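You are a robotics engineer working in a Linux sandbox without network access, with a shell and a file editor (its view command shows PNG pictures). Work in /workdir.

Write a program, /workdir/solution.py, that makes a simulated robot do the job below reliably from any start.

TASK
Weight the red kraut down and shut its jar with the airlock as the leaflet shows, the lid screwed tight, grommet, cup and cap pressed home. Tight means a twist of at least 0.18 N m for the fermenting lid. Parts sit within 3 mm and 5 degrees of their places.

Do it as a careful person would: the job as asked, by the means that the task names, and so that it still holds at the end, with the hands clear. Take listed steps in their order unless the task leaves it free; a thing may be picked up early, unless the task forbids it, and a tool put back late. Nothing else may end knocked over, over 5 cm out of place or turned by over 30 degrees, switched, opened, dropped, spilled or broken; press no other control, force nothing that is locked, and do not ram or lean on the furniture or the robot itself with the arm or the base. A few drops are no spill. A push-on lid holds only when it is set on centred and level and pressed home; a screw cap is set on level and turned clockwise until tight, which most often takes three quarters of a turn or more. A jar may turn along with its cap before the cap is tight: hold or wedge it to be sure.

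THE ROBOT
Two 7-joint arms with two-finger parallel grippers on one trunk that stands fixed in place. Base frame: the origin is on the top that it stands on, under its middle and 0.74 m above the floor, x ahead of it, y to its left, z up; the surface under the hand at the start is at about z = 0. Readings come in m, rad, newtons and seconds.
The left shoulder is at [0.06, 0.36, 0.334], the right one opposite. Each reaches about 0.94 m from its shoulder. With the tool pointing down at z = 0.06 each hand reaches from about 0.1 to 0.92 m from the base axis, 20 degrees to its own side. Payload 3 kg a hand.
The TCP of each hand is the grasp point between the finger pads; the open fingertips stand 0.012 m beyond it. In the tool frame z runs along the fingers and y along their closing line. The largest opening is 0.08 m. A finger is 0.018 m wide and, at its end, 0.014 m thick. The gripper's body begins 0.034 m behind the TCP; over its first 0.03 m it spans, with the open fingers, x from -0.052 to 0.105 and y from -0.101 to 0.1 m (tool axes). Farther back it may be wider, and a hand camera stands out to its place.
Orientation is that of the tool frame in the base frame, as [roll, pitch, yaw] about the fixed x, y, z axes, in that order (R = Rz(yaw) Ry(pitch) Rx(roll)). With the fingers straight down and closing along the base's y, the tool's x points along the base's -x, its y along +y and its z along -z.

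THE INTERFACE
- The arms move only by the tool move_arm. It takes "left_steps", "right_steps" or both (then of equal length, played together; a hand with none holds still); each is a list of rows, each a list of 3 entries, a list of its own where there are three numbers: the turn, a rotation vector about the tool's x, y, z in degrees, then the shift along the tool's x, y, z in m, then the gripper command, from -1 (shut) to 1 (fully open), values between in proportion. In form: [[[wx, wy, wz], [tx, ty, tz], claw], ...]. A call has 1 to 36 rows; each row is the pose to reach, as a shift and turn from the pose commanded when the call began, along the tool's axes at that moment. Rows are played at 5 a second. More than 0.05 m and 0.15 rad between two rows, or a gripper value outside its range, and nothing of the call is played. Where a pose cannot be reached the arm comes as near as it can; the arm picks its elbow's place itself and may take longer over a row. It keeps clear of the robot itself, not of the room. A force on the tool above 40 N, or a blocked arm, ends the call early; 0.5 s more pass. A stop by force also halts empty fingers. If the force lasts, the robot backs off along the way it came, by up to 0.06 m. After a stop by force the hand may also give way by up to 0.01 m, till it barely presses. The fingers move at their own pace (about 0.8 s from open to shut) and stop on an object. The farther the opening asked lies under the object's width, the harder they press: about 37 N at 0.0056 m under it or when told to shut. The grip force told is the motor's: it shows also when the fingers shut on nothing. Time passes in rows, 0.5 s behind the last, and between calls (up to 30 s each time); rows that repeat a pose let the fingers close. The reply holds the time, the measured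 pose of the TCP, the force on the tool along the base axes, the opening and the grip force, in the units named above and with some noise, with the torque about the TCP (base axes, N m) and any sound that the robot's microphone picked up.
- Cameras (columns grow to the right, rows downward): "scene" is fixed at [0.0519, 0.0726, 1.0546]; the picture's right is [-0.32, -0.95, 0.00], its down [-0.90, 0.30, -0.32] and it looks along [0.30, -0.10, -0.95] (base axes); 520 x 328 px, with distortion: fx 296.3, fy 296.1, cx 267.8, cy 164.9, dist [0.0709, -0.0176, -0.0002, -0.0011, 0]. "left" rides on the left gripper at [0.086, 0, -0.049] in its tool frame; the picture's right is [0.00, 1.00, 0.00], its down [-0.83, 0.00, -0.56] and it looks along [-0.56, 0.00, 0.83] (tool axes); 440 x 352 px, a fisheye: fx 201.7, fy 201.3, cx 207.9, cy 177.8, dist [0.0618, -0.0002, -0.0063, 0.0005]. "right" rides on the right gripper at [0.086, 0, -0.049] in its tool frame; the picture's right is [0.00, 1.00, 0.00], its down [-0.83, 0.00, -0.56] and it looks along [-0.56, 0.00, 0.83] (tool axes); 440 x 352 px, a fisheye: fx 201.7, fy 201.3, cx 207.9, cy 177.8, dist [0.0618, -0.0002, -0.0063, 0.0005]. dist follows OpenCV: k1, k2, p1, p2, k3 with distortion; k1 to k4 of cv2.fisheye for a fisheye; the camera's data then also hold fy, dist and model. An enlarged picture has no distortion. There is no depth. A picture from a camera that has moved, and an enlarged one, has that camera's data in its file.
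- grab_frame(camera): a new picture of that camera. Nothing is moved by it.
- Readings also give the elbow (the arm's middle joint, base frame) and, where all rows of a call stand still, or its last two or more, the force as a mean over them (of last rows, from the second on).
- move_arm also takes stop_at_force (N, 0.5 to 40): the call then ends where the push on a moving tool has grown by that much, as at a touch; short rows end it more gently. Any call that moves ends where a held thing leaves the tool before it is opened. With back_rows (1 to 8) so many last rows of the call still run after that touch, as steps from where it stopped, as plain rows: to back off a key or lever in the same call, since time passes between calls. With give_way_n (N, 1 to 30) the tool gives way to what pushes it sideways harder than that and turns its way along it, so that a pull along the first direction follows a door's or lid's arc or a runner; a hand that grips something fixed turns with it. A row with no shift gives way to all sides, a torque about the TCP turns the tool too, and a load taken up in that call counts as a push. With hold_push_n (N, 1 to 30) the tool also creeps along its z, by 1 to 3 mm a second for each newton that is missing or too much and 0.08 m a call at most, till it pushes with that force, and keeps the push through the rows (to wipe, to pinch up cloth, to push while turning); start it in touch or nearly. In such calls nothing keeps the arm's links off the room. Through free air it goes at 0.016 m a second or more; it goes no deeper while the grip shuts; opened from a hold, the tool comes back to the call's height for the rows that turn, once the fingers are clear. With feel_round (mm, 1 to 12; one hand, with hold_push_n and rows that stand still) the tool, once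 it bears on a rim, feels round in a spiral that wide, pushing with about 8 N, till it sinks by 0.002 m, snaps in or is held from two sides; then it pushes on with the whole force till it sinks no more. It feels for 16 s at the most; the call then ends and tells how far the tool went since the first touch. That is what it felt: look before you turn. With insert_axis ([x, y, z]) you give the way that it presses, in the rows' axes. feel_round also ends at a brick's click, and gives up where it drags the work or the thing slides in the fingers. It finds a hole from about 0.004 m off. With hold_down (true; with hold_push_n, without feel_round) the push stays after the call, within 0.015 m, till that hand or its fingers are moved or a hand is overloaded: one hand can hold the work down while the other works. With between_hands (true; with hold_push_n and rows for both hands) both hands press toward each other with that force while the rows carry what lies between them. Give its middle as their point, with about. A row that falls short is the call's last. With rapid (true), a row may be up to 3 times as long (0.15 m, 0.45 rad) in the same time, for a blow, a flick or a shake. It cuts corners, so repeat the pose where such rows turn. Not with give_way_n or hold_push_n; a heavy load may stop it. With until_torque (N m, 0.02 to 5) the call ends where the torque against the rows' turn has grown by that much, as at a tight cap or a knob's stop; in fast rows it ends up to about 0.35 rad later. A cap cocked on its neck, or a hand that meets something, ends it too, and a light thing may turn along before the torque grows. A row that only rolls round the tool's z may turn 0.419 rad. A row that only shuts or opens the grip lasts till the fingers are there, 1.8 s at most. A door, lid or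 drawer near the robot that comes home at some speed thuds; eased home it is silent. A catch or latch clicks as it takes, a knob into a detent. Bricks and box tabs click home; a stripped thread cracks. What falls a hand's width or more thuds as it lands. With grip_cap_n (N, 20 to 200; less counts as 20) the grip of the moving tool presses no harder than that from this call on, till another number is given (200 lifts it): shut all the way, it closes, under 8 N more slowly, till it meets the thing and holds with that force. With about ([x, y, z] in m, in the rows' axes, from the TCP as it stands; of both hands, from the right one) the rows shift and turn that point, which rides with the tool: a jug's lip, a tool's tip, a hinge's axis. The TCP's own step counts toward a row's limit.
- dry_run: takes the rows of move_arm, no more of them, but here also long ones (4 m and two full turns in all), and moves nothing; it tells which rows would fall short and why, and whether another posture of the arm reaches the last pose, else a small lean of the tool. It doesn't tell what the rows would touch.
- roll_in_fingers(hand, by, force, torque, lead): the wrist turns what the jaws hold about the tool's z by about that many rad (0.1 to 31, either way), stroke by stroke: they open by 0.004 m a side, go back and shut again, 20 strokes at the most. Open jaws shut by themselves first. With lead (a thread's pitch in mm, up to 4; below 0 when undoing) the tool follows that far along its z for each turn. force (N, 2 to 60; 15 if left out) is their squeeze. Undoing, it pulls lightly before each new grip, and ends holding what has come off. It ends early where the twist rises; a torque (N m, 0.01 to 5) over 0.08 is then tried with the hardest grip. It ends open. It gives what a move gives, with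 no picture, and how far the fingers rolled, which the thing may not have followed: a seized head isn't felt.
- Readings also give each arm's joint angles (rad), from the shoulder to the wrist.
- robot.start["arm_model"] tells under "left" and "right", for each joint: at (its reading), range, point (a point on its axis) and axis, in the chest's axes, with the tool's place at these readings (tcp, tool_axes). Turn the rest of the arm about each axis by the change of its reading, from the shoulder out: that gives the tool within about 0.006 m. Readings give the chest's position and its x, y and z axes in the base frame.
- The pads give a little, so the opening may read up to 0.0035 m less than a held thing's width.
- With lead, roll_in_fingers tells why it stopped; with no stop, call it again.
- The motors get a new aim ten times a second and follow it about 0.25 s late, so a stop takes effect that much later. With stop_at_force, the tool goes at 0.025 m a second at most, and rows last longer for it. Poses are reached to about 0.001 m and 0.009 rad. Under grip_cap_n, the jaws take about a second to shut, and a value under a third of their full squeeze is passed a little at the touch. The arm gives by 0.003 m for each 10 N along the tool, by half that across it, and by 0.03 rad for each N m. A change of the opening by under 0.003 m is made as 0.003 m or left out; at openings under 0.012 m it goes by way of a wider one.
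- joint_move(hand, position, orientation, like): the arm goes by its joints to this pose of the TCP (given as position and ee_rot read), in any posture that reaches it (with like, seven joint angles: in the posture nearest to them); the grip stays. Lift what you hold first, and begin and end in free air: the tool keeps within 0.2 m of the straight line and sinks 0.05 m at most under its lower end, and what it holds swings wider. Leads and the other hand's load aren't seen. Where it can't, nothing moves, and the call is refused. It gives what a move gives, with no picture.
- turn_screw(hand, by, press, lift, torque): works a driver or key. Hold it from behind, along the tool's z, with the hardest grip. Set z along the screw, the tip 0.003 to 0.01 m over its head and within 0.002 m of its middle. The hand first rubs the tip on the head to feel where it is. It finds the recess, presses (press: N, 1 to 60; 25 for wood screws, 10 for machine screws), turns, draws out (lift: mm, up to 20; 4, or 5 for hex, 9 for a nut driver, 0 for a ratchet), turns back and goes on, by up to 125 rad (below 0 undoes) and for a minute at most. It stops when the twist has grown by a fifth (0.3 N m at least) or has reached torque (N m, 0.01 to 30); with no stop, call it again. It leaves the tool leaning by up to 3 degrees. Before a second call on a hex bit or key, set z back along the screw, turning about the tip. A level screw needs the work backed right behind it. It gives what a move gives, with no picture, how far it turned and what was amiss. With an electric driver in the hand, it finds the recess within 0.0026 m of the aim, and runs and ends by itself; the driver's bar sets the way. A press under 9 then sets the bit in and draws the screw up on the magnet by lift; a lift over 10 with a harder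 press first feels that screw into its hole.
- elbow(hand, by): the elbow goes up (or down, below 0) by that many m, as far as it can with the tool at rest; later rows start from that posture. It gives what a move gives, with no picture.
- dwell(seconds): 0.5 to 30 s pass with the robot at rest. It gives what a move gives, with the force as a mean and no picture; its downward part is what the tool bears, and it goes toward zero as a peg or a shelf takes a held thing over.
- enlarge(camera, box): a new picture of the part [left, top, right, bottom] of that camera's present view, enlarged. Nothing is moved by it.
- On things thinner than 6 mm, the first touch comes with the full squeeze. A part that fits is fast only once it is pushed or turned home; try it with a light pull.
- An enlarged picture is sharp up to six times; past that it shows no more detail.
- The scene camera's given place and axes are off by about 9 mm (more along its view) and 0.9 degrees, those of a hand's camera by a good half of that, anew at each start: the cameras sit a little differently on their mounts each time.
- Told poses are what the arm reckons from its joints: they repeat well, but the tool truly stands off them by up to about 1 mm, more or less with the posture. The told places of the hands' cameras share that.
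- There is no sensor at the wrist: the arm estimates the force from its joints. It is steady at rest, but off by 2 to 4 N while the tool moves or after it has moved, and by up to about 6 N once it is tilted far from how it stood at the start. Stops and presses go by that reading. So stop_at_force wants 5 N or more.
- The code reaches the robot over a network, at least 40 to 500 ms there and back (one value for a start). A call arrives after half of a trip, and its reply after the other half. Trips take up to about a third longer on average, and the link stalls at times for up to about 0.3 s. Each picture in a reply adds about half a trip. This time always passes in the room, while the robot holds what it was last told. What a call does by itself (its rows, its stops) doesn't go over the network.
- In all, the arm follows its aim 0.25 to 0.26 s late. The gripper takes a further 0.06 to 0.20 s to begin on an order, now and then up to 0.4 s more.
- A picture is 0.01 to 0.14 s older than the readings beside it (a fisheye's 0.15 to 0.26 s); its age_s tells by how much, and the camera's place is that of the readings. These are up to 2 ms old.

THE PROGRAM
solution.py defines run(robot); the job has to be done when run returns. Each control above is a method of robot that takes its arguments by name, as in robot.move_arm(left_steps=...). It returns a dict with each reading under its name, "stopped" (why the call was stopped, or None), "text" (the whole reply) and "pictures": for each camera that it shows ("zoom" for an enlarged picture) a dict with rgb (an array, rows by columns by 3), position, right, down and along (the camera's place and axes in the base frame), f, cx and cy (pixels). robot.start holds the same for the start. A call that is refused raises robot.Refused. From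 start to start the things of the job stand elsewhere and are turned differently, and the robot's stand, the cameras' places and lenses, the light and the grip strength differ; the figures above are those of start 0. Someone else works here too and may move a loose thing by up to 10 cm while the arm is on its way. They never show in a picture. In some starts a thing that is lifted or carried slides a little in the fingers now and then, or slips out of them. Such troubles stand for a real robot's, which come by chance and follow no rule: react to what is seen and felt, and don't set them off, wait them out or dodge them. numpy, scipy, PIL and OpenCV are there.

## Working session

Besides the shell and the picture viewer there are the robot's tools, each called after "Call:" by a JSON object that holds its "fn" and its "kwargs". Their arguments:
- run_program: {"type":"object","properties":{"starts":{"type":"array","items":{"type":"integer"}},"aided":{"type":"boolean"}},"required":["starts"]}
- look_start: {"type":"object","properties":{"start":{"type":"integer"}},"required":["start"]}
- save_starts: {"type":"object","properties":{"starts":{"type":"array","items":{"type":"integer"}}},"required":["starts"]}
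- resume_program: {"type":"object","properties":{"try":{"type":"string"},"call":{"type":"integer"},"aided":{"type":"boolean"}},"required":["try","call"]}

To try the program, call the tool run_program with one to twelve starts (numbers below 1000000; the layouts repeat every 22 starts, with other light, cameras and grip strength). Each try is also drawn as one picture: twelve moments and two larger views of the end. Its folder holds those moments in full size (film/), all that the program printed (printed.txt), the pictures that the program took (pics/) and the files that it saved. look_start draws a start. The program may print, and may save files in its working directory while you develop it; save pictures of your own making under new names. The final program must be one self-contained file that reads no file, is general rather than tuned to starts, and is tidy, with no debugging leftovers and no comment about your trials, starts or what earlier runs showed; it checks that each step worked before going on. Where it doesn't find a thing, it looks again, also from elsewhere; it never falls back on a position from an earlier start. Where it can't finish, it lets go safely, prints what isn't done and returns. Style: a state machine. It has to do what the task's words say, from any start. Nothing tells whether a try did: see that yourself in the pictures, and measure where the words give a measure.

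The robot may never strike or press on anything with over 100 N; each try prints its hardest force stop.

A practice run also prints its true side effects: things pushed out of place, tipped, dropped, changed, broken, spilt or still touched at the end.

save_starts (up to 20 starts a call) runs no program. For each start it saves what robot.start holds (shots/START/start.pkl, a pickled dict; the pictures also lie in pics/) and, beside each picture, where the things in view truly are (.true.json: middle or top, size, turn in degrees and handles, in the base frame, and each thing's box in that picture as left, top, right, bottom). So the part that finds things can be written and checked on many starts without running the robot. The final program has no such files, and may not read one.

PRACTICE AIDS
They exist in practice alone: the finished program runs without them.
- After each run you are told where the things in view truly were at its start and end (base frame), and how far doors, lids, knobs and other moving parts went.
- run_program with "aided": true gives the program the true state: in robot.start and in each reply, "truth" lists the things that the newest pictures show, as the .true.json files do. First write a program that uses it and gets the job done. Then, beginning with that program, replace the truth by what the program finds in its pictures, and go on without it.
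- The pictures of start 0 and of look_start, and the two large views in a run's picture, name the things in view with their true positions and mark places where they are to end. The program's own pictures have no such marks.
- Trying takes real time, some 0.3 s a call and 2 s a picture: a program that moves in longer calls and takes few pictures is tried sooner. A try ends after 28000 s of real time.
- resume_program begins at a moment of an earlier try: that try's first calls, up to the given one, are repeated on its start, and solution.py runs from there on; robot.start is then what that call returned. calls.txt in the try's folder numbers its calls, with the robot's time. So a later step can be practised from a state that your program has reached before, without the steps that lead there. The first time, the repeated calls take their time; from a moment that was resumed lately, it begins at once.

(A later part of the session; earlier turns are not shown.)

```bash
cd /workdir && sed -n '325,385p' runs/030_start36/log.txt | cut -c1-230; cat src/p3_arm.py
```

```text
  #408 t565 r join position=[0.327, -0.605, 0.189] -> [ 326.7 -604.9  188.4] F[ 2.2 -1.3 -1. ] Tz-0.08 w79.6 g0 dq 0.05 q[-0.3 -0.1 -0.2  2.6 -0.7  1.1 -0.6] 
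   F60 identify cup v[88] foot [ 388.9 -680.7   17.3] tilt 88.1 moved [20.9 12.3 25.3] 88.1deg q0.50 o0.41 err [-210.5 -280.4    1.4] tilt 90 margin 36
  #411 t569 r join position=[0.363, -0.294, 0.321] -> [ 363.7 -293.2  321.1] F[ 0.9 -0.7  0.3] Tz-0.02 w79.6 g0 dq 0.01 q[ 0.1 -0.5  0.1  2.5  0.1  1.5  0.1] 
  #413 t572 r join position=[0.281, -0.114, 0.323] -> [ 281.3 -114.4  323.8] F[ 1.8 -1.1  0. ] Tz-0.05 w79.6 g0 dq 0.00 q[ 0.4 -0.5  0.3  2.5  0.4  1.4  0.5] 
  #415 t574 r join position=[0.357, -0.408, 0.34] -> [ 357.6 -407.3  340.5] F[1.2 0.  0.2] Tz0.01 w79.6 g0 dq 0.00 q[-0.  -0.5 -0.1  2.5 -0.1  1.5 -0.1] 
  #417 t575 r join position=[0.36, -0.45, 0.38] -> [ 360.  -450.   380.3] F[ 1.1 -0.9 -0.2] Tz0.04 w79.6 g0 dq 0.00 q[-0.1 -0.6 -0.1  2.5 -0.1  1.5 -0.2] 
  #418 t577 l join position=[0.31, 0.266, 0.33] -> [310.1 266.2 330. ] F[2.5 3.4 0.8] Tz0.08 w80.0 g0 dq 0.00 q[ 0.1 -0.7  0.2  2.6  0.2  1.5  0.2] 
  #420 t578 l join position=[0.263, 0.128, 0.322] -> [262.4 127.6 321.6] F[3.5 2.3 0.3] Tz0.14 w80.0 g0 dq 0.01 q[ 0.3 -0.6  0.4  2.6  0.4  1.5  0.4] 
  #422 t580 l join position=[0.401, 0.405, 0.322] -> [401.  405.4 321.3] F[1.3 2.1 0.8] Tz0.07 w80.0 g0 dq 0.01 q[-0.  -0.4 -0.1  2.4 -0.1  1.5 -0.1] 
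  #424 t595 l join position=[0.356, 0.388, 0.252] -> [355.8 388.5 252. ] F[0.6 1.5 0.6] Tz0.10 w80.0 g0 dq 0.00 q[ 0.  -0.3 -0.1  2.6 -0.   1.4 -0.1] 
  #425 t597 l join position=[0.495, 0.251, 0.257] -> [495.6 250.8 256.5] F[2.6 3.4 0. ] Tz0.25 w80.0 g0 dq 0.07 q[ 0.3 -0.1  0.1  2.3 -0.3  1.2 -0.7] 
  #426 t599 l join position=[0.519, -0.018, 0.264] -> [518.7 -18.9 264.4] F[ 0.6  2.4 -0.3] Tz-0.12 w80.0 g0 dq 0.01 q[ 0.4  0.2  0.4  2.1 -0.6  0.9 -1.4] 
  #427 t601 l join position=[0.52, -0.375, 0.187] -> [ 519.7 -375.3  186.8] F[0.2 0.8 2. ] Tz-0.02 w80.0 g0 dq 0.01 q[ 0.7  1.   0.4  1.1 -1.   0.5 -2.3] 
   F61 identify cup v[95] foot [ 572.1 -444.8   16.8] tilt 88.0 moved [  3.1 -39.8  24.8] 88.0deg q0.94 o0.90 err [1.  1.1 0.9] tilt 90 margin 244
  #430 t605 l join position=[0.519, -0.141, 0.274] -> [ 519.4 -140.5  274.2] F[ 2.1  1.4 -0.8] Tz-0.07 w80.0 g0 dq 0.01 q[ 0.5  0.4  0.4  1.9 -0.8  0.8 -1.7] 
  #431 t607 l join position=[0.415, 0.191, 0.28] -> [414.5 191.7 280. ] F[0.4 0.4 1.8] Tz-0.02 w80.0 g0 dq 0.04 q[ 0.4 -0.3  0.3  2.6 -0.6  1.1 -1.1] 
  #432 t608 l join position=[0.36, 0.45, 0.38] -> [359.7 450.6 380.9] F[1.7 2.8 0.6] Tz0.01 w80.0 g0 dq 0.01 q[-0.1 -0.7 -0.1  2.5 -0.2  1.5 -0.6] 
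  #433 t611 r join position=[0.495, -0.433, 0.264] -> [ 495.  -433.3  264.4] F[1.3 0.4 0.8] Tz0.27 w79.6 g0 dq 0.03 q[-0.1 -0.1 -0.1  2.4  0.1  1.1 -1.1] 
  #434 t613 r join position=[0.569, -0.437, 0.107] -> [ 568.7 -437.2  106.5] F[ 0.8 -1.1 -0.7] Tz0.17 w79.6 g0 dq 0.02 q[-0.2  0.3  0.   2.3  0.3  0.6 -2. ] 
   F62 identify cup v[96, 95] foot [ 571.4 -444.8   15.7] tilt 88.1 moved [  1.4 -32.9  30.8] 88.1deg q0.89 o0.72 err [ 0.3  1.1 -0.2] tilt 90 margin 353
== pick cup cpu77 
  #438 t620 r join position=[0.583, -0.435, 0.086] -> [ 574.7 -436.8   93.3] F[ 0.8 -1.1 -0.7] Tz0.15 w79.6 g0 dq 0.17 q[-0.3  0.4  0.1  2.2  0.3  0.7 -2. ] stopped (right hand): the force on the tool passed its limit at 78 N (the
== note cup cpu81 the right arm was stopped: stopped (right hand): the force on the tool passed its limit at 78 N (the readings are from after the stop); the commanded pose is now the measured one
== recover cup cpu81 
  #439 t622 r move 5r [0. 0. 0.] [-16.4   5.8 -57.4] c80 -> [ 574.4 -436.3  154. ] F[ 1.  -0.1 -1.8] Tz0.05 w79.6 g0 
  #440 t623 r move 3r [0. 0. 0.] [0. 0. 0.] c80 -> [ 574.4 -436.2  153.6] F[ 1.2 -0.1 -2. ] Tz0.04 w79.6 g0 
== find cup cpu81 
   truth jar:[ 257. -108.   61.]t0y-89.0 packing disc:[ 257. -108.  103.]t0y-67.0 weight:[ 258. -108.  106.]t0y-145.0 seal:[ 258. -107.  119.]t0y8.0 lid:[ 257. -108.  129.]t0y-72.0 grommet:[ 257. -108.  149.]t0y145.0
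  #441 t626 r join position=[0.518, -0.484, 0.16] -> [ 517.2 -484.2  160.9] F[ 1.3 -0.2 -1.1] Tz0.10 w79.6 g0 dq 0.08 q[-0.3  0.2 -0.   2.3  0.3  0.9 -0.4] 
  #442 t629 r join position=[0.565, -0.431, 0.173] -> [ 564.7 -430.9  173.3] F[-0.2 -1.  -1.4] Tz0.06 w79.6 g0 dq 0.01 q[-0.3  0.2  0.1  2.3  0.7  0.7  1.1] 
   F63 identify cup v[98] foot [ 571.1 -445.5   18. ] tilt 92.1 moved [  2.7 -41.6  26. ] 92.1deg q0.87 o0.91 err [ 0.1  0.4 -0.2] tilt 90 margin 119
  #445 t633 r join position=[0.59, -0.513, 0.193] -> [ 588.9 -513.   193.2] F[ 1.3 -0.1 -1.1] Tz0.06 w79.6 g0 dq 0.03 q[-0.4  0.2  0.1  2.3  0.6  0.6  0.3] 
  #446 t635 r join position=[0.581, -0.475, 0.148] -> [ 581.1 -474.5  147.9] F[ 0.6 -1.7 -0.6] Tz0.31 w79.6 g0 dq 0.05 q[-0.4  0.2  0.1  2.3  0.5  0.6 -0.9] 
  #447 t637 r join position=[0.568, -0.438, 0.106] -> [ 568.3 -437.6  106.1] F[ 1.  -1.9  0.6] Tz0.10 w79.6 g0 dq 0.03 q[-0.2  0.3  0.   2.3  0.3  0.6 -2. ] 
   F64 identify cup v[99, 98] foot [ 571.1 -445.4   19.5] tilt 92.1 moved [  2.  -32.9  35.7] 92.1deg q0.82 o0.74 err [0.3 0.5 1.3] tilt 90 margin 215
== pick cup cpu83 
  #451 t644 r join position=[0.583, -0.431, 0.089] -> [ 575.7 -434.8   95.5] F[ 0.2 -0.9  0.1] Tz0.10 w79.6 g0 dq 0.16 q[-0.3  0.4  0.1  2.2  0.3  0.7 -2. ] stopped (right hand): the force on the tool passed its limit at 90 N (the
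== note cup cpu86 the right arm was stopped: stopped (right hand): the force on the tool passed its limit at 90 N (the readings are from after the stop); the commanded pose is now the measured one
== recover cup cpu86 
  #452 t645 r move 4r [0. 0. 0.] [-15.1   5.3 -57.8] c80 -> [ 575.8 -434.2  154.5] F[ 0.8 -0.8 -1.3] Tz0.05 w79.6 g0 
  #453 t647 r move 3r [0. 0. 0.] [0. 0. 0.] c80 -> [ 576.1 -434.2  154.6] F[ 0.5 -0.8 -1.3] Tz0.04 w79.6 g0 
== find cup cpu86 
   truth jar:[ 257. -108.   61.]t0y-89.0 packing disc:[ 257. -108.  103.]t0y-67.0 weight:[ 258. -108.  106.]t0y-145.0 seal:[ 258. -107.  119.]t0y8.0 lid:[ 257. -108.  129.]t0y-72.0 grommet:[ 257. -108.  149.]t0y145.0
  #454 t649 r join position=[0.607, -0.539, 0.179] -> [ 605.9 -539.4  179.6] F[ 0.2  0.6 -0.4] Tz-0.05 w79.6 g0 dq 0.02 q[-0.4  0.3  0.   2.2  0.4  0.7 -1. ] 
  #455 t652 r join position=[0.575, -0.431, 0.175] -> [ 574.1 -430.6  174.4] F[ 0.  -2.1 -0.8] Tz0.06 w79.6 g0 dq 0.04 q[-0.2  0.3 -0.   2.2  0.5  1.   0.8] 
   F65 identify cup v[101] foot [ 571.1 -445.7   17.1] tilt 91.9 moved [  2.8 -41.2  25.1] 91.9deg q0.89 o0.91 err [ 0.3  0.2 -1. ] tilt 90 margin 192
  #458 t657 r join position=[0.56, -0.491, 0.155] -> [ 559.8 -491.7  154.5] F[ 0.7 -1.1 -1.4] Tz0.05 w79.6 g0 dq 0.00 q[-0.2  0.3 -0.1  2.2  0.4  0.9 -0.4] 
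  #459 t659 r join position=[0.539, -0.549, 0.138] -> [ 538.9 -549.1  138.1] F[ 1.3  0.4 -0.4] Tz0.11 w79.6 g0 dq 0.04 q[-0.3  0.3 -0.2  2.2  0.3  0.9 -1.6] 
  #460 t661 r join position=[0.575, -0.437, 0.105] -> [ 575.3 -437.4  105. ] F[ 1.4 -1.   0.1] Tz0.08 w79.6 g0 dq 0.00 q[-0.1  0.3 -0.   2.3  0.3  0.6 -2.2] 
   F66 identify cup v[102, 101] foot [ 571.1 -445.7   17. ] tilt 89.1 moved [  1.7 -33.   33.9] 89.1deg q0.87 o0.64 err [0.3 0.2 0.5] tilt 90 margin 366
== pick cup cpu89 
  #464 t668 r join position=[0.57, -0.436, 0.085] -> [ 570.5 -435.2   84.6] F[ 0.8 -1.6 -1. ] Tz0.15 w79.6 g0 dq 0.02 q[-0.3  0.4  0.1  2.2  0.6  0.7 -2.3] 
  #466 t669 r move 3r [ 0. -0. -0.] [0. 0. 0.] c42 -> [ 570.3 -436.3   84.5] F[ 0.5 -1.3 -0.9] Tz0.14 w41.6 g0 
   F67 measure cup v[104] foot [ 571.1 -445.2   17.1] tilt 89.9 moved [0.  0.5 0.2] 0.8deg q0.76 o0.34 err [0.2 0.7 0.2] tilt 90 
  #469 t672 r move 2r [-0.1  0.7 -0.2] [-0.7  0.  40.5] c42 -> [ 569.2 -419.4   48.3] F[ 0.4 -0.3 -0.6] Tz0.18 w41.6 g0 
  #471 t675 r move 7r [0. 0. 0.] [ 0.  0. 30.] c42 stop_at_force=8 -> [ 568.3 -408.2   20.5] F[ 0.1 -0.1  0.5] Tz0.18 w41.6 g0 
  #472 t676 r move 3r [0. 0. 0.] [0. 0. 0.] c0 grip_cap_n=20 -> [ 568.3 -408.2   20.5] F[-0.1 -0.1  0.7] Tz0.17 w34.0 g19 
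  #473 t679 r move 10r [0. 0. 0.] [ -7.5  -0.  -18.5] c0 stop_at_force=11 -> [ 568.7 -407.7   39.7] F[ 1.1 -0.2 -0.6] Tz0.05 w34.0 g18 
  #474 t680 r move 4r [0. 0. 0.] [-18.8  -0.  -46.3] c0 -> [ 568.5 -407.8   89.7] F[ 1.3 -1.1 -0.8] Tz0.14 w34.0 g18 
== examine cup cpu93 
   F68 measure cup v[105] foot [ 571.1 -445.2   86.4] tilt 89.7 moved [ 0.2 -0.2  0.1] 0.6deg q0.81 o0.58 err [-0.2  0.7  0.5] tilt 90 
# ---------------------------------------------------------------- arms and free space

FINGERTIP = 0.012                     # how far the fingertips stand beyond the TCP
JOINT_WEIGHT = np.array([1.0, 1.0, 0.8, 0.8, 0.5, 0.5, 0.3])
EASY_RANGE = [-2.2, -9, -1.9, -9, -2.4, 0.08, -9], [2.2, 9, 1.9, 9, 2.4, 9, 9]     # keeps the arm from twisting up
GRIPPER_BALLS = MM * np.array(        # millimetres: centre in the tool's axes and radius
    [[0, y, -66, 42] for y in (-70, -25, 25, 70)] + [[-38, 0, -58, 27], [50, 0, -65, 30], [84, 0, -60, 33]]
    + [[0, 0, -120, 52], [0, 55, -122, 38], [0, -55, -122, 38], [0, 0, -165, 52], [0, 0, -207, 55], [0, 0, -243, 50]])


def gripper_boxes(opening):
    """Fingertips, finger links, body, plug and camera as (low, high) corners in the tool's axes."""
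    half = opening / 2 / MM
    boxes = [[[-9, half, -8], [9, half + 14.5, 12]], [[-9, -half - 14.5, -8], [9, -half, 12]],
             [[-10.5, half, -34], [10.5, half + 25.5, -8]], [[-10.5, -half - 25.5, -34], [10.5, -half, -8]],
             [[-30, -102, -130], [30, 102, -34]], [[-53, -18, -78], [-30, 18, -38]],
             [[30, -28, -90], [107, 28, -34]]]
    return MM * np.array(boxes)


def gripper_edges(opening):
    """Points along the edges of the gripper's boxes."""
    out = []
    for low, high in gripper_boxes(opening):
        points = grid(*(np.linspace(a, b, 3 + int((b - a) / 0.025)) for a, b in zip(low, high)))
        out.append(points[(np.isclose(points, low) | np.isclose(points, high)).sum(1) > 1])
    return np.vstack(out)


def gripper_gap(tool, opening, points):
    """Distance from the gripper to the nearest of the points, its body counted a little larger."""
    boxes = gripper_boxes(opening)
    near = carry(inverse(tool), points)
    near = near[(abs(near - [0.027, 0, -0.06]) < [0.105, 0.125, 0.095]).all(1)]
    beyond = np.maximum(boxes[:, :1] - near, near - boxes[:, 1:])
    gaps = norm(np.maximum(beyond, 0)) + np.minimum(beyond.max(-1), 0)
    return (gaps - 0.002 * (np.arange(len(boxes)) > 3)[:, None]).min(initial=0.02)


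def angle_about(axis, start, end):
    return np.arctan2(dot(np.cross(start, end), axis), dot(start, end) - dot(start, axis) * dot(end, axis))


def two_turns(first, second, start, end, branch):
    """Angles about two square axes such that turn(first) turn(second) takes start to end; else NaN."""
    a, b = dot(end, first), dot(start, second)
    rest = dot(start, start) - a * a - b * b
    height = branch * np.sqrt(np.where(rest > -1e-6, abs(rest), np.nan))
    middle = a[:, None] * first + b[:, None] * second + height[:, None] * np.cross(first, second)
    return angle_about(first, middle, end), angle_about(second, start, middle)


class Arm:
    """Kinematics of one arm, and balls that cover its links."""

    def __init__(self, side, start):
        model = start["arm_model"][side]
        chest = pose(np.array(start["chest axes"]).T, start["chest position"])
        self.at = np.array(model["at"])
        self.low, self.high = np.clip(np.array(model["range"]).T, *EASY_RANGE)
        self.point = carry(chest, np.array(model["point"]))
        self.axis = unit(np.array(model["axis"]) @ chest[:3, :3].T)
        self.tool = chest @ pose(np.array(model["tool_axes"]).T, model["tcp"])
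        shoulder, _, upper, elbow, wrist = self.point[:5]
        fore = wrist + self.axis[4] * ((elbow - wrist) @ self.axis[4])
        self.sense = round(self.axis[6] @ self.tool[:3, 2])     # -1 for the arm that is the other's mirror image
        hinge = self.sense * self.axis
        balls = [(0, shoulder - UP * drop, radius) for drop, radius in ((0.27, 0.1), (0.19, 0.075), (0.11, 0.065))]
        balls += [(1, shoulder + hinge[1] * offset, 0.068) for offset in (-0.06, 0.06)]
        balls += [(2, shoulder + (upper - shoulder) * part, 0.063) for part in (0.33, 0.57, 0.8)]
        balls += [(4, elbow + hinge[3] * offset, 0.062) for offset in (-0.05, 0.05)]
        balls += [(5, fore + (wrist - fore) * part + hinge[5] * offset, radius) for part, offset, radius in
                  ((0.2, 0, 0.063), (0.42, 0.01, 0.06), (0.6, 0.07, 0.045), (0.8, 0.085, 0.045),
                   (1, 0.075, 0.058), (1, 0, 0.058))]
        self.link, self.centre, self.radius = (np.array(column) for column in zip(*balls))

    def joint(self, i, angle):
        rotation = turn(self.axis[i], angle)
        return pose(rotation, self.point[i] - rotation @ self.point[i])

    def links(self, q):
        """For postures (n, 7): how the base and each link stand off their places in the model."""
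        frames = [np.tile(np.eye(4), (len(q), 1, 1))]
        for i in range(7):
            frames.append(frames[-1] @ self.joint(i, q[:, i] - self.at[i]))
        return np.stack(frames, 1)

    def tools(self, q):
        return self.links(q)[:, 7] @ self.tool

    def balls(self, q, extra):
        """Centres (n, m, 3) and radii of the links' balls, then the gripper's and the extra ones."""
        frames = self.links(q)
        arm = carry(frames[:, self.link], self.centre[:, None])[:, :, 0]
        hand = np.vstack([GRIPPER_BALLS, extra])
        return (np.concatenate([arm, carry(frames[:, 7] @ self.tool, hand[:, :3])], 1),
                np.concatenate([self.radius, hand[:, 3]]))

    def postures(self, tools, count=48):
        """Closed-form postures for tool poses, for a sweep of the last joint: (pose index, q)."""
        index, last = grid(np.arange(len(tools)), np.linspace(self.low[6] + 0.1, self.high[6] - 0.1, count)).T
        index, last = index.astype(int), last - self.at[6]
        sixth = tools[index] @ inverse(self.tool) @ self.joint(6, -last)
        shoulder, elbow, wrist = self.point[0], self.point[3], self.point[4]
        seen = carry(inverse(sixth), shoulder[None])[:, 0] - wrist
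        upper, fore = shoulder - elbow, wrist - elbow
        cosine = (upper @ upper + fore @ fore - dot(seen, seen)) / (2 * norm(upper) * norm(fore))
        inner = np.arccos(np.where(abs(cosine) < 1, cosine, np.nan))
        bend = angle_about(self.axis[3], fore, upper) - inner
        goal = carry(self.joint(3, -bend), shoulder[None])[:, 0] - wrist
        found = []
        for wrist_branch, shoulder_branch in itertools.product((1, -1), repeat=2):
            roll, pitch = two_turns(self.axis[4], self.axis[5], seen, goal, wrist_branch)
            lower = turn(self.axis[3], bend) @ turn(self.axis[4], roll) @ turn(self.axis[5], pitch)
            third = sixth[:, :3, :3] @ np.swapaxes(lower, 1, 2)
            pan, lift = two_turns(self.axis[0], self.axis[1], np.tile(self.axis[2], (len(last), 1)),
                                  third @ self.axis[2], shoulder_branch)
            rest = np.swapaxes(turn(self.axis[0], pan) @ turn(self.axis[1], lift), 1, 2) @ third
            twist = angle_about(self.axis[2], self.axis[1], rest @ self.axis[1])
            found.append(np.stack([pan, lift, twist, bend, roll, pitch, last], 1) + self.at)
        q = (np.vstack(found) - self.low) % (2 * np.pi) + self.low
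        good = self.margin(q) > 0.11
        return np.tile(index, 4)[good], q[good]

    def nearest(self, tool, like):
        """The posture for a tool pose that is nearest to another, or None if all are far from it."""
        q = self.postures(tool[None], 240)[1]
        apart = norm((q - like) * JOINT_WEIGHT)
        return q[apart.argmin()] if len(q) and apart.min() < 0.8 else None

    def margin(self, q):
        return np.minimum(q - self.low, self.high - q).min(-1)

    def strain(self, q):
        """How awkward postures are: near a joint's limit, or far from elbow-up and untwisted."""
        room = np.minimum(q - self.low, self.high - q)
        return ((np.maximum(0.45 - room, 0) / 0.25) ** 2).sum(-1) + (q[:, [0, 2, 4]] ** 2) @ [0.25, 0.35, 0.15]


class Space:
    """Where one arm, with its load, may go: clear of the things, the room and both arms."""

    def __init__(self, arm, load, points, other_balls):
        self.arm, self.load = arm, load
        self.things = cKDTree(points)
        self.other = other_balls

    def gaps(self, q, gripper=True):
        """For each posture, the balls' clearances from the things, from the room and from their own arm.

        Without gripper, that may come near the table and the things."""
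        centres, radii = self.arm.balls(q, self.load)
        links = len(self.arm.radius)
        moving = centres[:, 5:]
        x, y, z = np.moveaxis(moving, -1, 0)
        things = np.minimum(z - BOARD, self.things.query(moving, distance_upper_bound=0.16)[0])
        if not gripper:
            things[:, links - 5:links + 2] = things[:, links - 5 + len(GRIPPER_BALLS):] = 1
        room = [REACH_X - x, x - BEHIND_X, REACH_Y[1] - y, y - REACH_Y[0], np.interp(x, *CEILING) - z,
                np.hypot(np.maximum(x - 0.06 + 0.2 * np.maximum(z - 0.12, 0), 0), np.maximum(abs(y) - 0.05, 0)),
                (norm(moving[:, :, None] - self.other[0]) - self.other[1]).min(-1) - 0.01]
        own = norm(centres[:, links - 2:, None] - centres[:, None, :7]) - radii[links - 2:, None] - radii[:7]
        return np.hstack([things - radii[5:], np.min(room, 0) - radii[5:], own.min(2) - 0.018])

    def gap(self, q, gripper=True):
        return self.gaps(q, gripper).min(1)

    def clear_between(self, a, b, margin):
        return (self.gaps(a + (b - a) * spaced(0, 1, 0.05 / max(abs(b - a).max(), 0.05))[:, None]) >= margin).all()

    def route(self, start, goal, rng):
        """Postures from start to goal whose straight joint moves are clear; None if none is found."""
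        ends = np.array([start, goal])
        least = self.gaps(ends).min(0) - 0.003
        margin = np.minimum(least, np.clip(least.min(), 0.004, 0.02))
        if self.clear_between(start, goal, margin):
            return ends
        raised = shift(UP * np.array([[0.05], [0.1], [0.17]]))[:, None] @ self.arm.tools(ends)
        near = start + (goal - start) * rng.random((900, 1))
        near += rng.normal(size=near.shape) * rng.uniform(0.1, 0.8, (len(near), 1))
        nodes = np.vstack([self.arm.postures(raised.reshape(-1, 4, 4), 24)[1], near[self.arm.margin(near) > 0.1]])
        nodes = nodes[self.arm.tools(nodes)[:, 2, 2] < max(self.arm.tools(ends)[:, 2, 2].max() + 0.15, -0.7)]
        nodes = np.vstack([ends, nodes[self.gap(nodes) > 0.025][:350]])
        cost = norm((nodes[:, None] - nodes) * JOINT_WEIGHT) + 0.25 + 0.1 * self.arm.strain(nodes)
        checked = set()
        for _ in range(400):
            length, before = dijkstra(cost, indices=0, return_predecessors=True)
            if length[1] > 99:
                break
            path = [1]
            while path[-1]:
                path.append(before[path[-1]])
            for a, b in zip(path, path[1:]):
                if (a, b) not in checked and not self.clear_between(nodes[a], nodes[b], margin):
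                    cost[a, b] = cost[b, a] = 999
                    break
                checked.add((a, b))
            else:
                return nodes[path[::-1]]
        return None
```

```bash
cd /workdir && awk '/== find bell/{f=1} f' runs/030_start27/log.txt | grep -v " join " | ./sq 200 | head -150
```

```text
== find bell cpu90 
 F85 identify bell v[121] foot [ 422.8 -117.5 9.5] tilt 89.1 moved [ 1.8 -11.3 3.3] 89.1deg q0.93 o0.81 err [-0.1 -0.9 -0.2] tilt 90 margin 132
 F86 identify bell v[122, 121] foot [ 422.2 -117.5 9.1] tilt 89.0 moved [ -2.6 -18.6 18.1] 89.0deg q0.95 o0.84 err [-0.3 -0.9 -0.5] tilt 90 margin 88
== pick bell cpu92 
 #592 t886 l move 3r c44 -> [ 424.9 -100.5 94.1] F[ 1.1 1.6 -0.4] Tz-0.01 w44.7 g0 
 F87 measure bell v[124] foot [ 422.1 -116.8 9.9] tilt 89.6 moved [-0.2 0.7 0.8] 0.6deg q0.96 o0.95 err [-0.5 -0.3 0. ] tilt 90 
 #595 t889 l move 2r [ 0.6 0. -0.1] [ 0.3 1.1 39.4] c44 -> [424.6 -98.8 54.9] F[-0.4 0.6 1. ] Tz-0.06 w44.7 g0 
 #597 t892 l move 6r [ 0. -0. 30.] c44 stop_at_force=8 -> [424.4 -98.2 24.7] F[-0.2 0.2 0. ] Tz0.10 w44.7 g0 
 #598 t893 l move 3r c0 grip_cap_n=20 -> [424.3 -98.3 24.9] F[-0.1 0.4 0.1] Tz0.11 w37.4 g17 
 #599 t896 l move 10r [ 0. 0.1 -20. ] c0 stop_at_force=11 -> [425. -98.9 45.3] F[ 0.8 0.5 -2.7] Tz-0.02 w37.4 g18 
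 #600 t898 l move 4r [ 0.1 0.3 -50. ] c0 -> [424.4 -98.3 94.7] F[ 2. 1. -2.2] Tz-0.13 w37.4 g18 
== examine bell cpu100 
 F88 measure bell v[125] foot [ 420.4 -117. 78.9] tilt 89.7 moved [-1.6 0.1 -0.8] 0.2deg q0.97 o0.95 err [-0.1 -0.4 -0. ] tilt 90 
== set_aside bell cpu100 
 #605 t905 l move 12r [-43.9 0. 40.9] c0 stop_at_force=6 -> [369.3 211.6 29.2] F[ 0.8 -0.2 0.1] Tz-0.13 w37.4 g18 
 LETGO above seat -152.2 off jar [125.4 183.4] tilt 90.2 lean 47
 #606 t906 l move 3r c44 grip_cap_n=200 -> [369.3 211.7 29.3] F[ 0.8 -0.2 0.2] Tz-0.13 w44.3 g0 
 #607 t908 l move 4r [ 0. 0. -25.] c44 -> [384. 200. 46.3] F[ 0.1 0.9 -0.7] Tz-0.01 w44.3 g0 
 #608 t909 l move 4r [ 43.9 0. -40.9] c44 -> [383.4 200.5 106.7] F[ 0.7 0. -1.6] Tz-0.23 w44.3 g0 
 #609 t911 l move 3r c80 -> [383.5 200.4 106.6] F[ 0.8 0.1 -1.7] Tz-0.22 w80.0 g0 
== find bell cpu100 
 F89 identify bell v[126] foot [375.2 232.9 19.6] tilt 89.4 moved [13.4 14.4 13.4] 89.4deg q0.96 o0.77 err [ 0.2 1.5 -0.2] tilt 90 margin 128
 F90 identify bell v[127, 126] foot [375.3 232.6 21.5] tilt 91.3 moved [12.2 14.1 20.4] 91.3deg q0.89 o0.76 err [0.3 1.2 1.1] tilt 90 margin 79
== pick bell cpu102 
 #623 t940 r move 3r c26 -> [359.3 194.8 99.1] F[ 2.1 -0.7 -0.8] Tz-0.14 w26.2 g0 
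 F91 measure bell v[129] foot [374.9 231.9 20.1] tilt 89.6 moved [-0.4 -0.6 -1.4] 1.7deg q0.97 o0.97 err [-0.1 0.5 0.2] tilt 90 
 #626 t942 r move 2r [-0. 1.7 -0. ] [-0.4 -0.3 40.4] c26 -> [356.8 200.6 58.6] F[ 0.8 -0.2 -1.4] Tz-0.03 w26.2 g0 
 #628 t945 r move 6r [ 0. -0. 30.] c26 stop_at_force=8 -> [354.3 204.1 29.1] F[ 0.1 -0.6 -1.7] Tz0.04 w26.2 g0 
 #629 t948 r move 3r c0 grip_cap_n=20 -> [354.7 204.9 29.4] F[ 0.1 -0.6 -1.8] Tz-0.05 w17.8 g18 
 #630 t950 r move 10r [ -0.6 2.9 -19.8] c0 stop_at_force=11 -> [353.9 204.9 48.9] F[-0.1 -1. -3.5] Tz-0.04 w17.8 g18 
 #631 t952 r move 4r [ -1.4 7.4 -49.4] c0 -> [353.3 204.6 98.7] F[ 1.1 0.9 -2.5] Tz-0.12 w18.3 g0 
== examine bell cpu110 
== note bell cpu110 it slipped out of the fingers
== recover bell cpu110 
 #633 t955 r move 3r c26 grip_cap_n=200 -> [353.5 204.7 98.7] F[ 1.2 0.8 -2.4] Tz-0.12 w26.0 g0 
 #634 t956 r move 5r [ -1.7 8.8 -59.3] c26 -> [354.2 204.5 159.4] F[ 1.6 0.2 -3. ] Tz-0.13 w26.0 g0 
 #635 t958 r move 3r c80 -> [354.2 204.6 159.2] F[ 1.5 0. -3. ] Tz-0.13 w80.0 g0 
== find bell cpu110 
 F92 identify bell v[130] foot [329.3 204. 9.5] tilt 83.7 moved [19.3 0.6 3.3] 83.7deg q0.85 o0.48 err [-1. -4.8 -8.5] tilt 90 margin 44
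 F93 identify bell v[131, 130] foot [330.2 206.9 20.4] tilt 88.8 moved [18.2 9.7 27.6] 88.8deg q0.84 o0.78 err [-0.9 -0. 0.8] tilt 90 margin 77
== pick bell cpu112 
 #645 t978 r move 3r c26 -> [280. 207. 97.8] F[ 0.9 0.1 -2.1] Tz-0.16 w25.6 g0 
 F94 measure bell v[133] foot [330.2 207.2 20.2] tilt 89.2 moved [ 0.1 0.3 -0.2] 0.3deg q0.98 o0.84 err [-0.8 0.2 0.5] tilt 90 
 #648 t980 r move 2r [-0. -0.3 -0. ] [ 0.1 0.3 40.4] c26 -> [287.4 202.7 58.3] F[ 0.2 -0.3 -1.9] Tz-0.06 w25.6 g0 
 #650 t983 r move 6r [ 0. 0. 30.] c26 stop_at_force=8 -> [294. 198.8 29.2] F[ 0.4 1. -1.5] Tz-0.12 w25.6 g0 
 #651 t985 r move 3r c0 grip_cap_n=20 -> [294. 198.9 29.3] F[ 0.8 1.3 -1.2] Tz-0.13 w18.1 g17 
 #652 t988 r move 11r [ -3.1 -3.4 -19.5] c0 stop_at_force=11 -> [293.6 198.8 50.2] F[ 0.5 0.1 -3.1] Tz-0.24 w18.1 g17 
 #653 t989 r move 4r [ -7.8 -8.4 -48.7] c0 -> [293.4 198. 99.8] F[ 0.2 0.3 -3.8] Tz-0.20 w18.1 g18 
== examine bell cpu120 
 F95 measure bell v[134] foot [330.7 206.8 89.8] tilt 89.9 moved [ 1.1 0.1 -0.8] 0.7deg q1.00 o0.82 err [ 0.6 -0.3 0.8] tilt 90 
== set_on bell cpu120 
 F96 measure lid v[136] foot [223.3 21.8 108.9] tilt 0.1 moved [ 1. 0.2 -0.1] 0.1deg q0.78 o0.90 err [1.3 0.8 0.9] tilt 0 
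 #661 t997 r move 6r [-0.1 -0. 0. ] [ 5.6 -60.2 114.6] c0 -> [232.9 23.7 257. ] F[ 1.9 0.2 -3.3] Tz-0.05 w17.6 g17 
 F97 measure bell v[137] foot [222.3 21.2 218.8] tilt 1.0 moved [-1. -0.3 0. ] 1.1deg q1.00 o0.54 err [-0. 0.2 -0.5] tilt 179 
 F98 measure lid v[136, 138] foot [223.2 21.7 108.7] tilt 0.1 moved [-0.2 -0.1 -0.3] 0.1deg q0.77 o0.90 err [1.1 0.7 0.7] tilt 0 
 #665 t1000 r move 1r [-0. 1.1 -0.1] [-8.4 -0.1 -0.2] c0 -> [234.3 24.5 248.4] F[ 0.1 -1. -2.8] Tz-0.08 w17.6 g16 
 #667 t1003 r move 13r [-36.6 -0.1 5.2] c0 stop_at_force=7 -> [234.5 24.8 244.7] F[ 0.7 -0.6 -1.1] Tz-0.10 w17.6 g17 TOUCH r3
== note bell cpu120 it does not go down to its seat
== recover bell cpu120 
 #668 t1004 r move 4r [59.4 0.2 -8.5] c0 -> [234.2 24.5 305.7] F[ 0.8 -0.6 -4.4] Tz-0.08 w17.6 g16 
== examine bell cpu120 
 F99 measure bell v[139] foot [222.9 21.5 267.5] tilt 0.2 moved [ 0.1 -0. 0.3] 0.2deg q0.97 o0.63 err [-0.1 -0.5 0.3] tilt 180 
== set_on bell cpu120 
 F100 measure lid v[140] foot [223.9 21. 109.2] tilt 0.1 moved [ 0.8 -0.6 0.2] 0.1deg q0.52 o0.58 err [1.9 0. 1.2] tilt 0 
 F101 measure lid v[141] foot [223.4 21.3 108.7] tilt 0.1 moved [-0.3 1.2 -0.3] 0.1deg q0.79 o0.88 err [1.4 0.3 0.7] tilt 0 
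 #676 t1011 r move 6r [-0.1 -0. 0. ] [ 3.9 -60.4 115.3] c0 -> [234.3 18.2 256.1] F[ 1.3 -0.1 -3.6] Tz0.20 w17.6 g16 
 F102 measure bell v[142] foot [223.3 21.3 217.9] tilt 0.2 moved [-0.1 0. -0.4] 0.1deg q0.98 o0.61 err [ 0.3 0.3 -0.3] tilt 180 
 F103 measure lid v[141, 143] foot [223.4 21.3 108.7] tilt 0.1 moved [-0.1 -0. -0.3] 0.1deg q0.77 o0.88 err [1.3 0.3 0.7] tilt 0 
 #680 t1014 r move 1r [0.1 0.1 0.1] [-7.6 -0. 1. ] c0 -> [234.6 18.3 249.4] F[ 0.6 -0.6 -3.1] Tz0.10 w17.6 g16 
 #682 t1016 r move 13r [-36.6 -0.2 5.2] c0 stop_at_force=7 -> [234.9 18.1 244.8] F[ 1.7 -0.8 -1.4] Tz-0.07 w17.6 g16 TOUCH r4
== note bell cpu121 it does not go down to its seat
== recover bell cpu121 
 #683 t1017 r move 4r [59.4 0.3 -8.5] c0 -> [234.1 18.3 304.8] F[ 1.3 -0.5 -2.6] Tz0.07 w17.6 g17 
== examine bell cpu121 
 F104 measure bell v[144] foot [223.1 21.4 266.8] tilt 0.1 moved [ 0.1 -0. 0.3] 0.1deg q0.97 o0.74 err [ 0.1 -0.7 -0.4] tilt 180 
== set_on bell cpu121 
 F105 measure lid v[145] foot [222.9 20.8 109.1] tilt 0.1 moved [-0.5 -0.5 0.1] 0.1deg q0.62 o0.61 err [ 0.9 -0.2 1.1] tilt 0 
 F106 measure lid v[146] foot [223.4 21.2 108.8] tilt 0.1 moved [ 0.5 0.3 -0.2] 0.1deg q0.80 o0.80 err [1.3 0.2 0.8] tilt 0 
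 #691 t1024 r move 6r [ 0.1 0. -0. ] [ 3.9 -60.2 115.6] c0 -> [234.2 18. 256.2] F[ 1.9 -0.3 -2.7] Tz0.03 w17.6 g17 
 F107 measure bell v[147] foot [223.4 21. 218. ] tilt 0.2 moved [-0.1 0. -0.3] 0.1deg q1.00 o0.60 err [ 0.3 0. -0.2] tilt 180 
 F108 measure lid v[146, 148] foot [223. 21.1 108.5] tilt 0.1 moved [-0.4 -0. -0.5] 0.1deg q0.80 o0.82 err [0.9 0.1 0.5] tilt 0 
 #695 t1027 r move 1r [-0. 0.1 -0.1] [-7.6 -0.2 1.3] c0 -> [234.8 18. 249. ] F[ 2.3 0.5 -2.2] Tz0.19 w17.6 g16 
 #697 t1030 r move 13r [-36.6 -0.2 5.3] c0 stop_at_force=7 -> [234.7 17.9 244.5] F[ 0.2 -0.6 -1.9] Tz-0.01 w17.6 g16 TOUCH r4
== note bell cpu122 it does not go down to its seat
== recover bell cpu122 
 #698 t1031 r move 4r [59.4 0.3 -8.5] c0 -> [233.8 18.2 304.8] F[ 1.9 0.7 -6. ] Tz0.26 w17.6 g16 
== set_aside bell cpu122 
 #703 t1041 r move 12r [ 7.3 0. 59.5] c0 stop_at_force=6 -> [357.9 227. 33.1] F[ 1.4 -0.5 1.3] Tz-0.15 w17.6 g17 
 LETGO above seat -151.3 off jar [ 99.3 193.1] tilt 88.8 lean 7
 #704 t1043 r move 3r c26 grip_cap_n=200 -> [357.8 226.7 32.1] F[ 0.7 -1.4 -0.2] Tz-0.20 w25.6 g0 
 #705 t1044 r move 4r [ 0. 0. -25.] c26 -> [361. 227.5 57.1] F[-0.3 -0.2 -3.2] Tz-0.06 w25.6 g0 
 #706 t1046 r move 5r [ -7.3 0. -59.6] c26 -> [360.8 227. 116.7] F[ 1.3 -0.9 -2. ] Tz0.01 w25.6 g0 
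 #707 t1048 r move 3r c80 -> [360.9 227.1 116.6] F[ 1.1 -1. -1.8] Tz0.01 w80.0 g0 
== find bell cpu123 
 F109 identify bell v[155] foot [323.1 214.7 18.3] tilt 90.9 moved [-18.8 -7.8 12. ] 90.9deg q1.00 o0.76 err [-0.1 -0.3 -1. ] tilt 90 margin 40
 F110 identify bell v[156, 155] foot [358.5 227.1 18.2] tilt 89.2 moved [17.7 6.4 19. ] 89.2deg q0.97 o0.84 err [-0.1 -0.2 -0.5] tilt 90 margin 95
== pick bell cpu134 
 #734 t1103 r move 3r c26 -> [322.1 213.6 94.9] F[ 0.5 0.6 -1.8] Tz0.05 w26.2 g0 
 F111 measure bell v[158] foot [359.7 227.6 19. ] tilt 89.6 moved [1.1 0.5 0.8] 0.5deg q0.97 o0.86 err [1. 0.2 0.2] tilt 90 
 #737 t1105 r move 2r [-0. -0.4 -0.4] [-1. -0.2 39.5] c26 -> [323.8 214.4 55.1] F[-0.3 1.2 -1.2] Tz-0.11 w26.2 g0 
 #739 t1108 r move 6r [ 0. 0. 30.] c26 stop_at_force=8 -> [324.7 214.6 25.3] F[ 0.2 1. -0.7] Tz-0.02 w26.2 g0 
 #740 t1110 r move 3r c0 grip_cap_n=20 -> [324.6 214.6 25.3] F[ 0.1 1.1 -0.9] Tz-0.04 w18.1 g19 
 #741 t1113 r move 10r [ -0.6 0.1 -20. ] c0 stop_at_force=11 -> [324.5 214.1 44.8] F[-0.1 -0.8 -4.2] Tz-0.13 w18.1 g18 
 #742 t1114 r move 4r [ -1.4 0.2 -50. ] c0 -> [324.6 214.3 94.9] F[-0.7 -0.5 -3.4] Tz0.06 w18.1 g18 
== examine bell cpu141 
 F112 measure bell v[159] foot [359.2 227.3 88.9] tilt 89.8 moved [-0.4 0. 0.3] 0.3deg q0.97 o0.82 err [1.6 0.8 1. ] tilt 90 
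== set_on bell cpu141 
 F113 measure lid v[160] foot [223.2 20.4 109.3] tilt 0.0 moved [ 0.2 -0.8 0.3] 0.0deg q0.56 o0.62 err [ 1.2 -0.6 1.3] tilt 0 
== note bell cpu141 the jar has been moved
== recover bell cpu141 
 #750 t1123 r move 5r [60. -0.2 -2.2] c0 -> [ 266.1 -107.3 329.2] F[ 0.7 0.6 -4.6] Tz0.11 w18.1 g18 
== examine bell cpu141 
 F114 measure bell v[161] foot [ 261.8 -103.2 291.8] tilt 0.2 moved [-0.2 -0. -0.1] 0.2deg q0.99 o0.85 err [-0.1 -0.1 -1.4] tilt 0 
== set_on bell cpu142 
 F115 measure lid v[162] FAILED foot [197.2 73.7 109. ] tilt 0.0 moved 0.0deg q0.20 o0.32 err [-24.8 52.7 1. ] tilt 0 
== note bell cpu142 the jar has been moved
== recover bell cpu142 
 #757 t1130 r move 5r [60. -0. -2.2] c0 -> [324.8 30.6 328.5] F[ 2.1 0.3 -4.4] Tz0.13 w18.1 g18 
== examine bell cpu142 
 F116 measure bell v[163] foot [320.9 35. 291.1] tilt 0.4 moved [ 0.1 0.1 -0.1] 0.2deg q0.95 o0.66 err [-0.2 -0.1 -1.2] tilt 0 
== set_on bell cpu142 
 F117 measure lid v[164] FAILED foot [178.2 29.7 109. ] tilt 0.0 moved 0.0deg q0.20 o0.32 err [-43.8 8.7 1. ] tilt 0 
== note bell cpu142 the jar is not found
== recover bell cpu142 
 #764 t1137 r move 5r [60. -0.2 -2.1] c0 -> [310.3 2.5 328.9] F[ 0.9 -1.3 -5.2] Tz-0.11 w18.1 g18 
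== set_aside bell cpu142 
 #768 t1144 r move 12r [ 1.1 -0. 60. ] c0 stop_at_force=6 -> [366. 28.1 16.2] F[ 0.4 -0.2 -1. ] Tz-0.06 w18.1 g19 
 LETGO above seat -162.1 off jar [216.3 22.2] tilt 89.2 lean 1
 #769 t1145 r move 3r c26 grip_cap_n=200 -> [366.1 28. 16. ] F[ 0.5 0. -1.1] Tz-0.07 w26.0 g0 
 #770 t1147 r move 4r [ 0. 0. -25.] c26 -> [365.9 27.5 40.8] F[ 0.4 -0.5 -2.6] Tz-0.21 w26.0 g0 
 #771 t1148 r move 4r [ -1. 0. -60.] c26 -> [365.9 27.1 101. ] F[-0.2 0.2 -3.1] Tz-0.18 w26.0 g0 
 #772 t1150 r move 3r c80 -> [365.8 27.4 100.7] F[-0.1 -0.9 -2.2] Tz-0.14 w79.8 g0 
== find bell cpu142 
 F118 measure lid v[165, 166, 167, 168, 169, 170] FAILED foot [178.2 29.7 109. ] tilt 0.0 moved 0.0deg q0.19 o0.38 err [-43.8 8.7 1. ] tilt 0 
 F119 identify bell v[171] foot [366.5 24.2 12.3] tilt 90.9 moved [ -9.6 -20.7 6. ] 90.9deg q0.86 o0.80 err [-0.2 -0.6 3. ] tilt 90 margin 83
 F120 identify bell v[172, 171] foot [364.5 26.5 10.6] tilt 91.7 moved [-14.3 -11.9 17.4] 91.7deg q0.77 o0.92 err [-0.2 -0.4 1.1] tilt 90 margin 54
== pick bell cpu154 
 #801 t1207 r move 3r c26 -> [386.9 60.7 87.4] F[ 0.3 -1.5 -0.4] Tz-0.18 w26.0 g0 
 F121 measure bell v[174] foot [365.3 26.9 9.2] tilt 89.4 moved [ 0.8 0.4 -1.5] 2.3deg q0.99 o0.73 err [ 0.6 -0. 0.4] tilt 90 
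 #804 t1209 r move 2r [0. 2.2 0.5] [-0.7 0.3 40.1] c26 -> [388.1 54.1 48.3] F[ 0.8 0.6 -0.7] Tz-0.13 w26.0 g0 
 #806 t1212 r move 7r [ 0. 0. 30.] c26 stop_at_force=8 -> [390.5 49.8 18.2] F[1. 0.1 0.1] Tz-0.21 w26.0 g0 
 #807 t1214 r move 3r c0 grip_cap_n=20 -> [390.5 49.9 18.4] F[1. 0.1 0.2] Tz-0.21 w18.1 g18 
 #808 t1217 r move 11r [ -0.5 3. -19.8] c0 stop_at_force=11 -> [390.7 49.6 38.4] F[ 0.4 0.8 -2.9] Tz-0.15 w18.1 g17 
 #809 t1218 r move 4r [ -1.2 7.5 -49.4] c0 -> [391. 49.4 88.6] F[ 0.6 0.6 -3. ] Tz-0.14 w18.1 g17 
== examine bell cpu161 
 F122 measure bell v[175] foot [365.1 26. 79.5] tilt 90.0 moved [-0.6 -0.6 0.2] 0.6deg q0.99 o0.62 err [0.4 0.1 0.5] tilt 90 
== set_on bell cpu161 
 F123 measure lid v[176] foot [223.2 20.5 109.5] tilt 0.2 moved [ 1. -0.3 0.5] 0.2deg q0.54 o0.56 err [ 1.2 -0.4 1.5] tilt 0 
== note bell cpu162 the jar has been moved
== recover bell cpu162 
```

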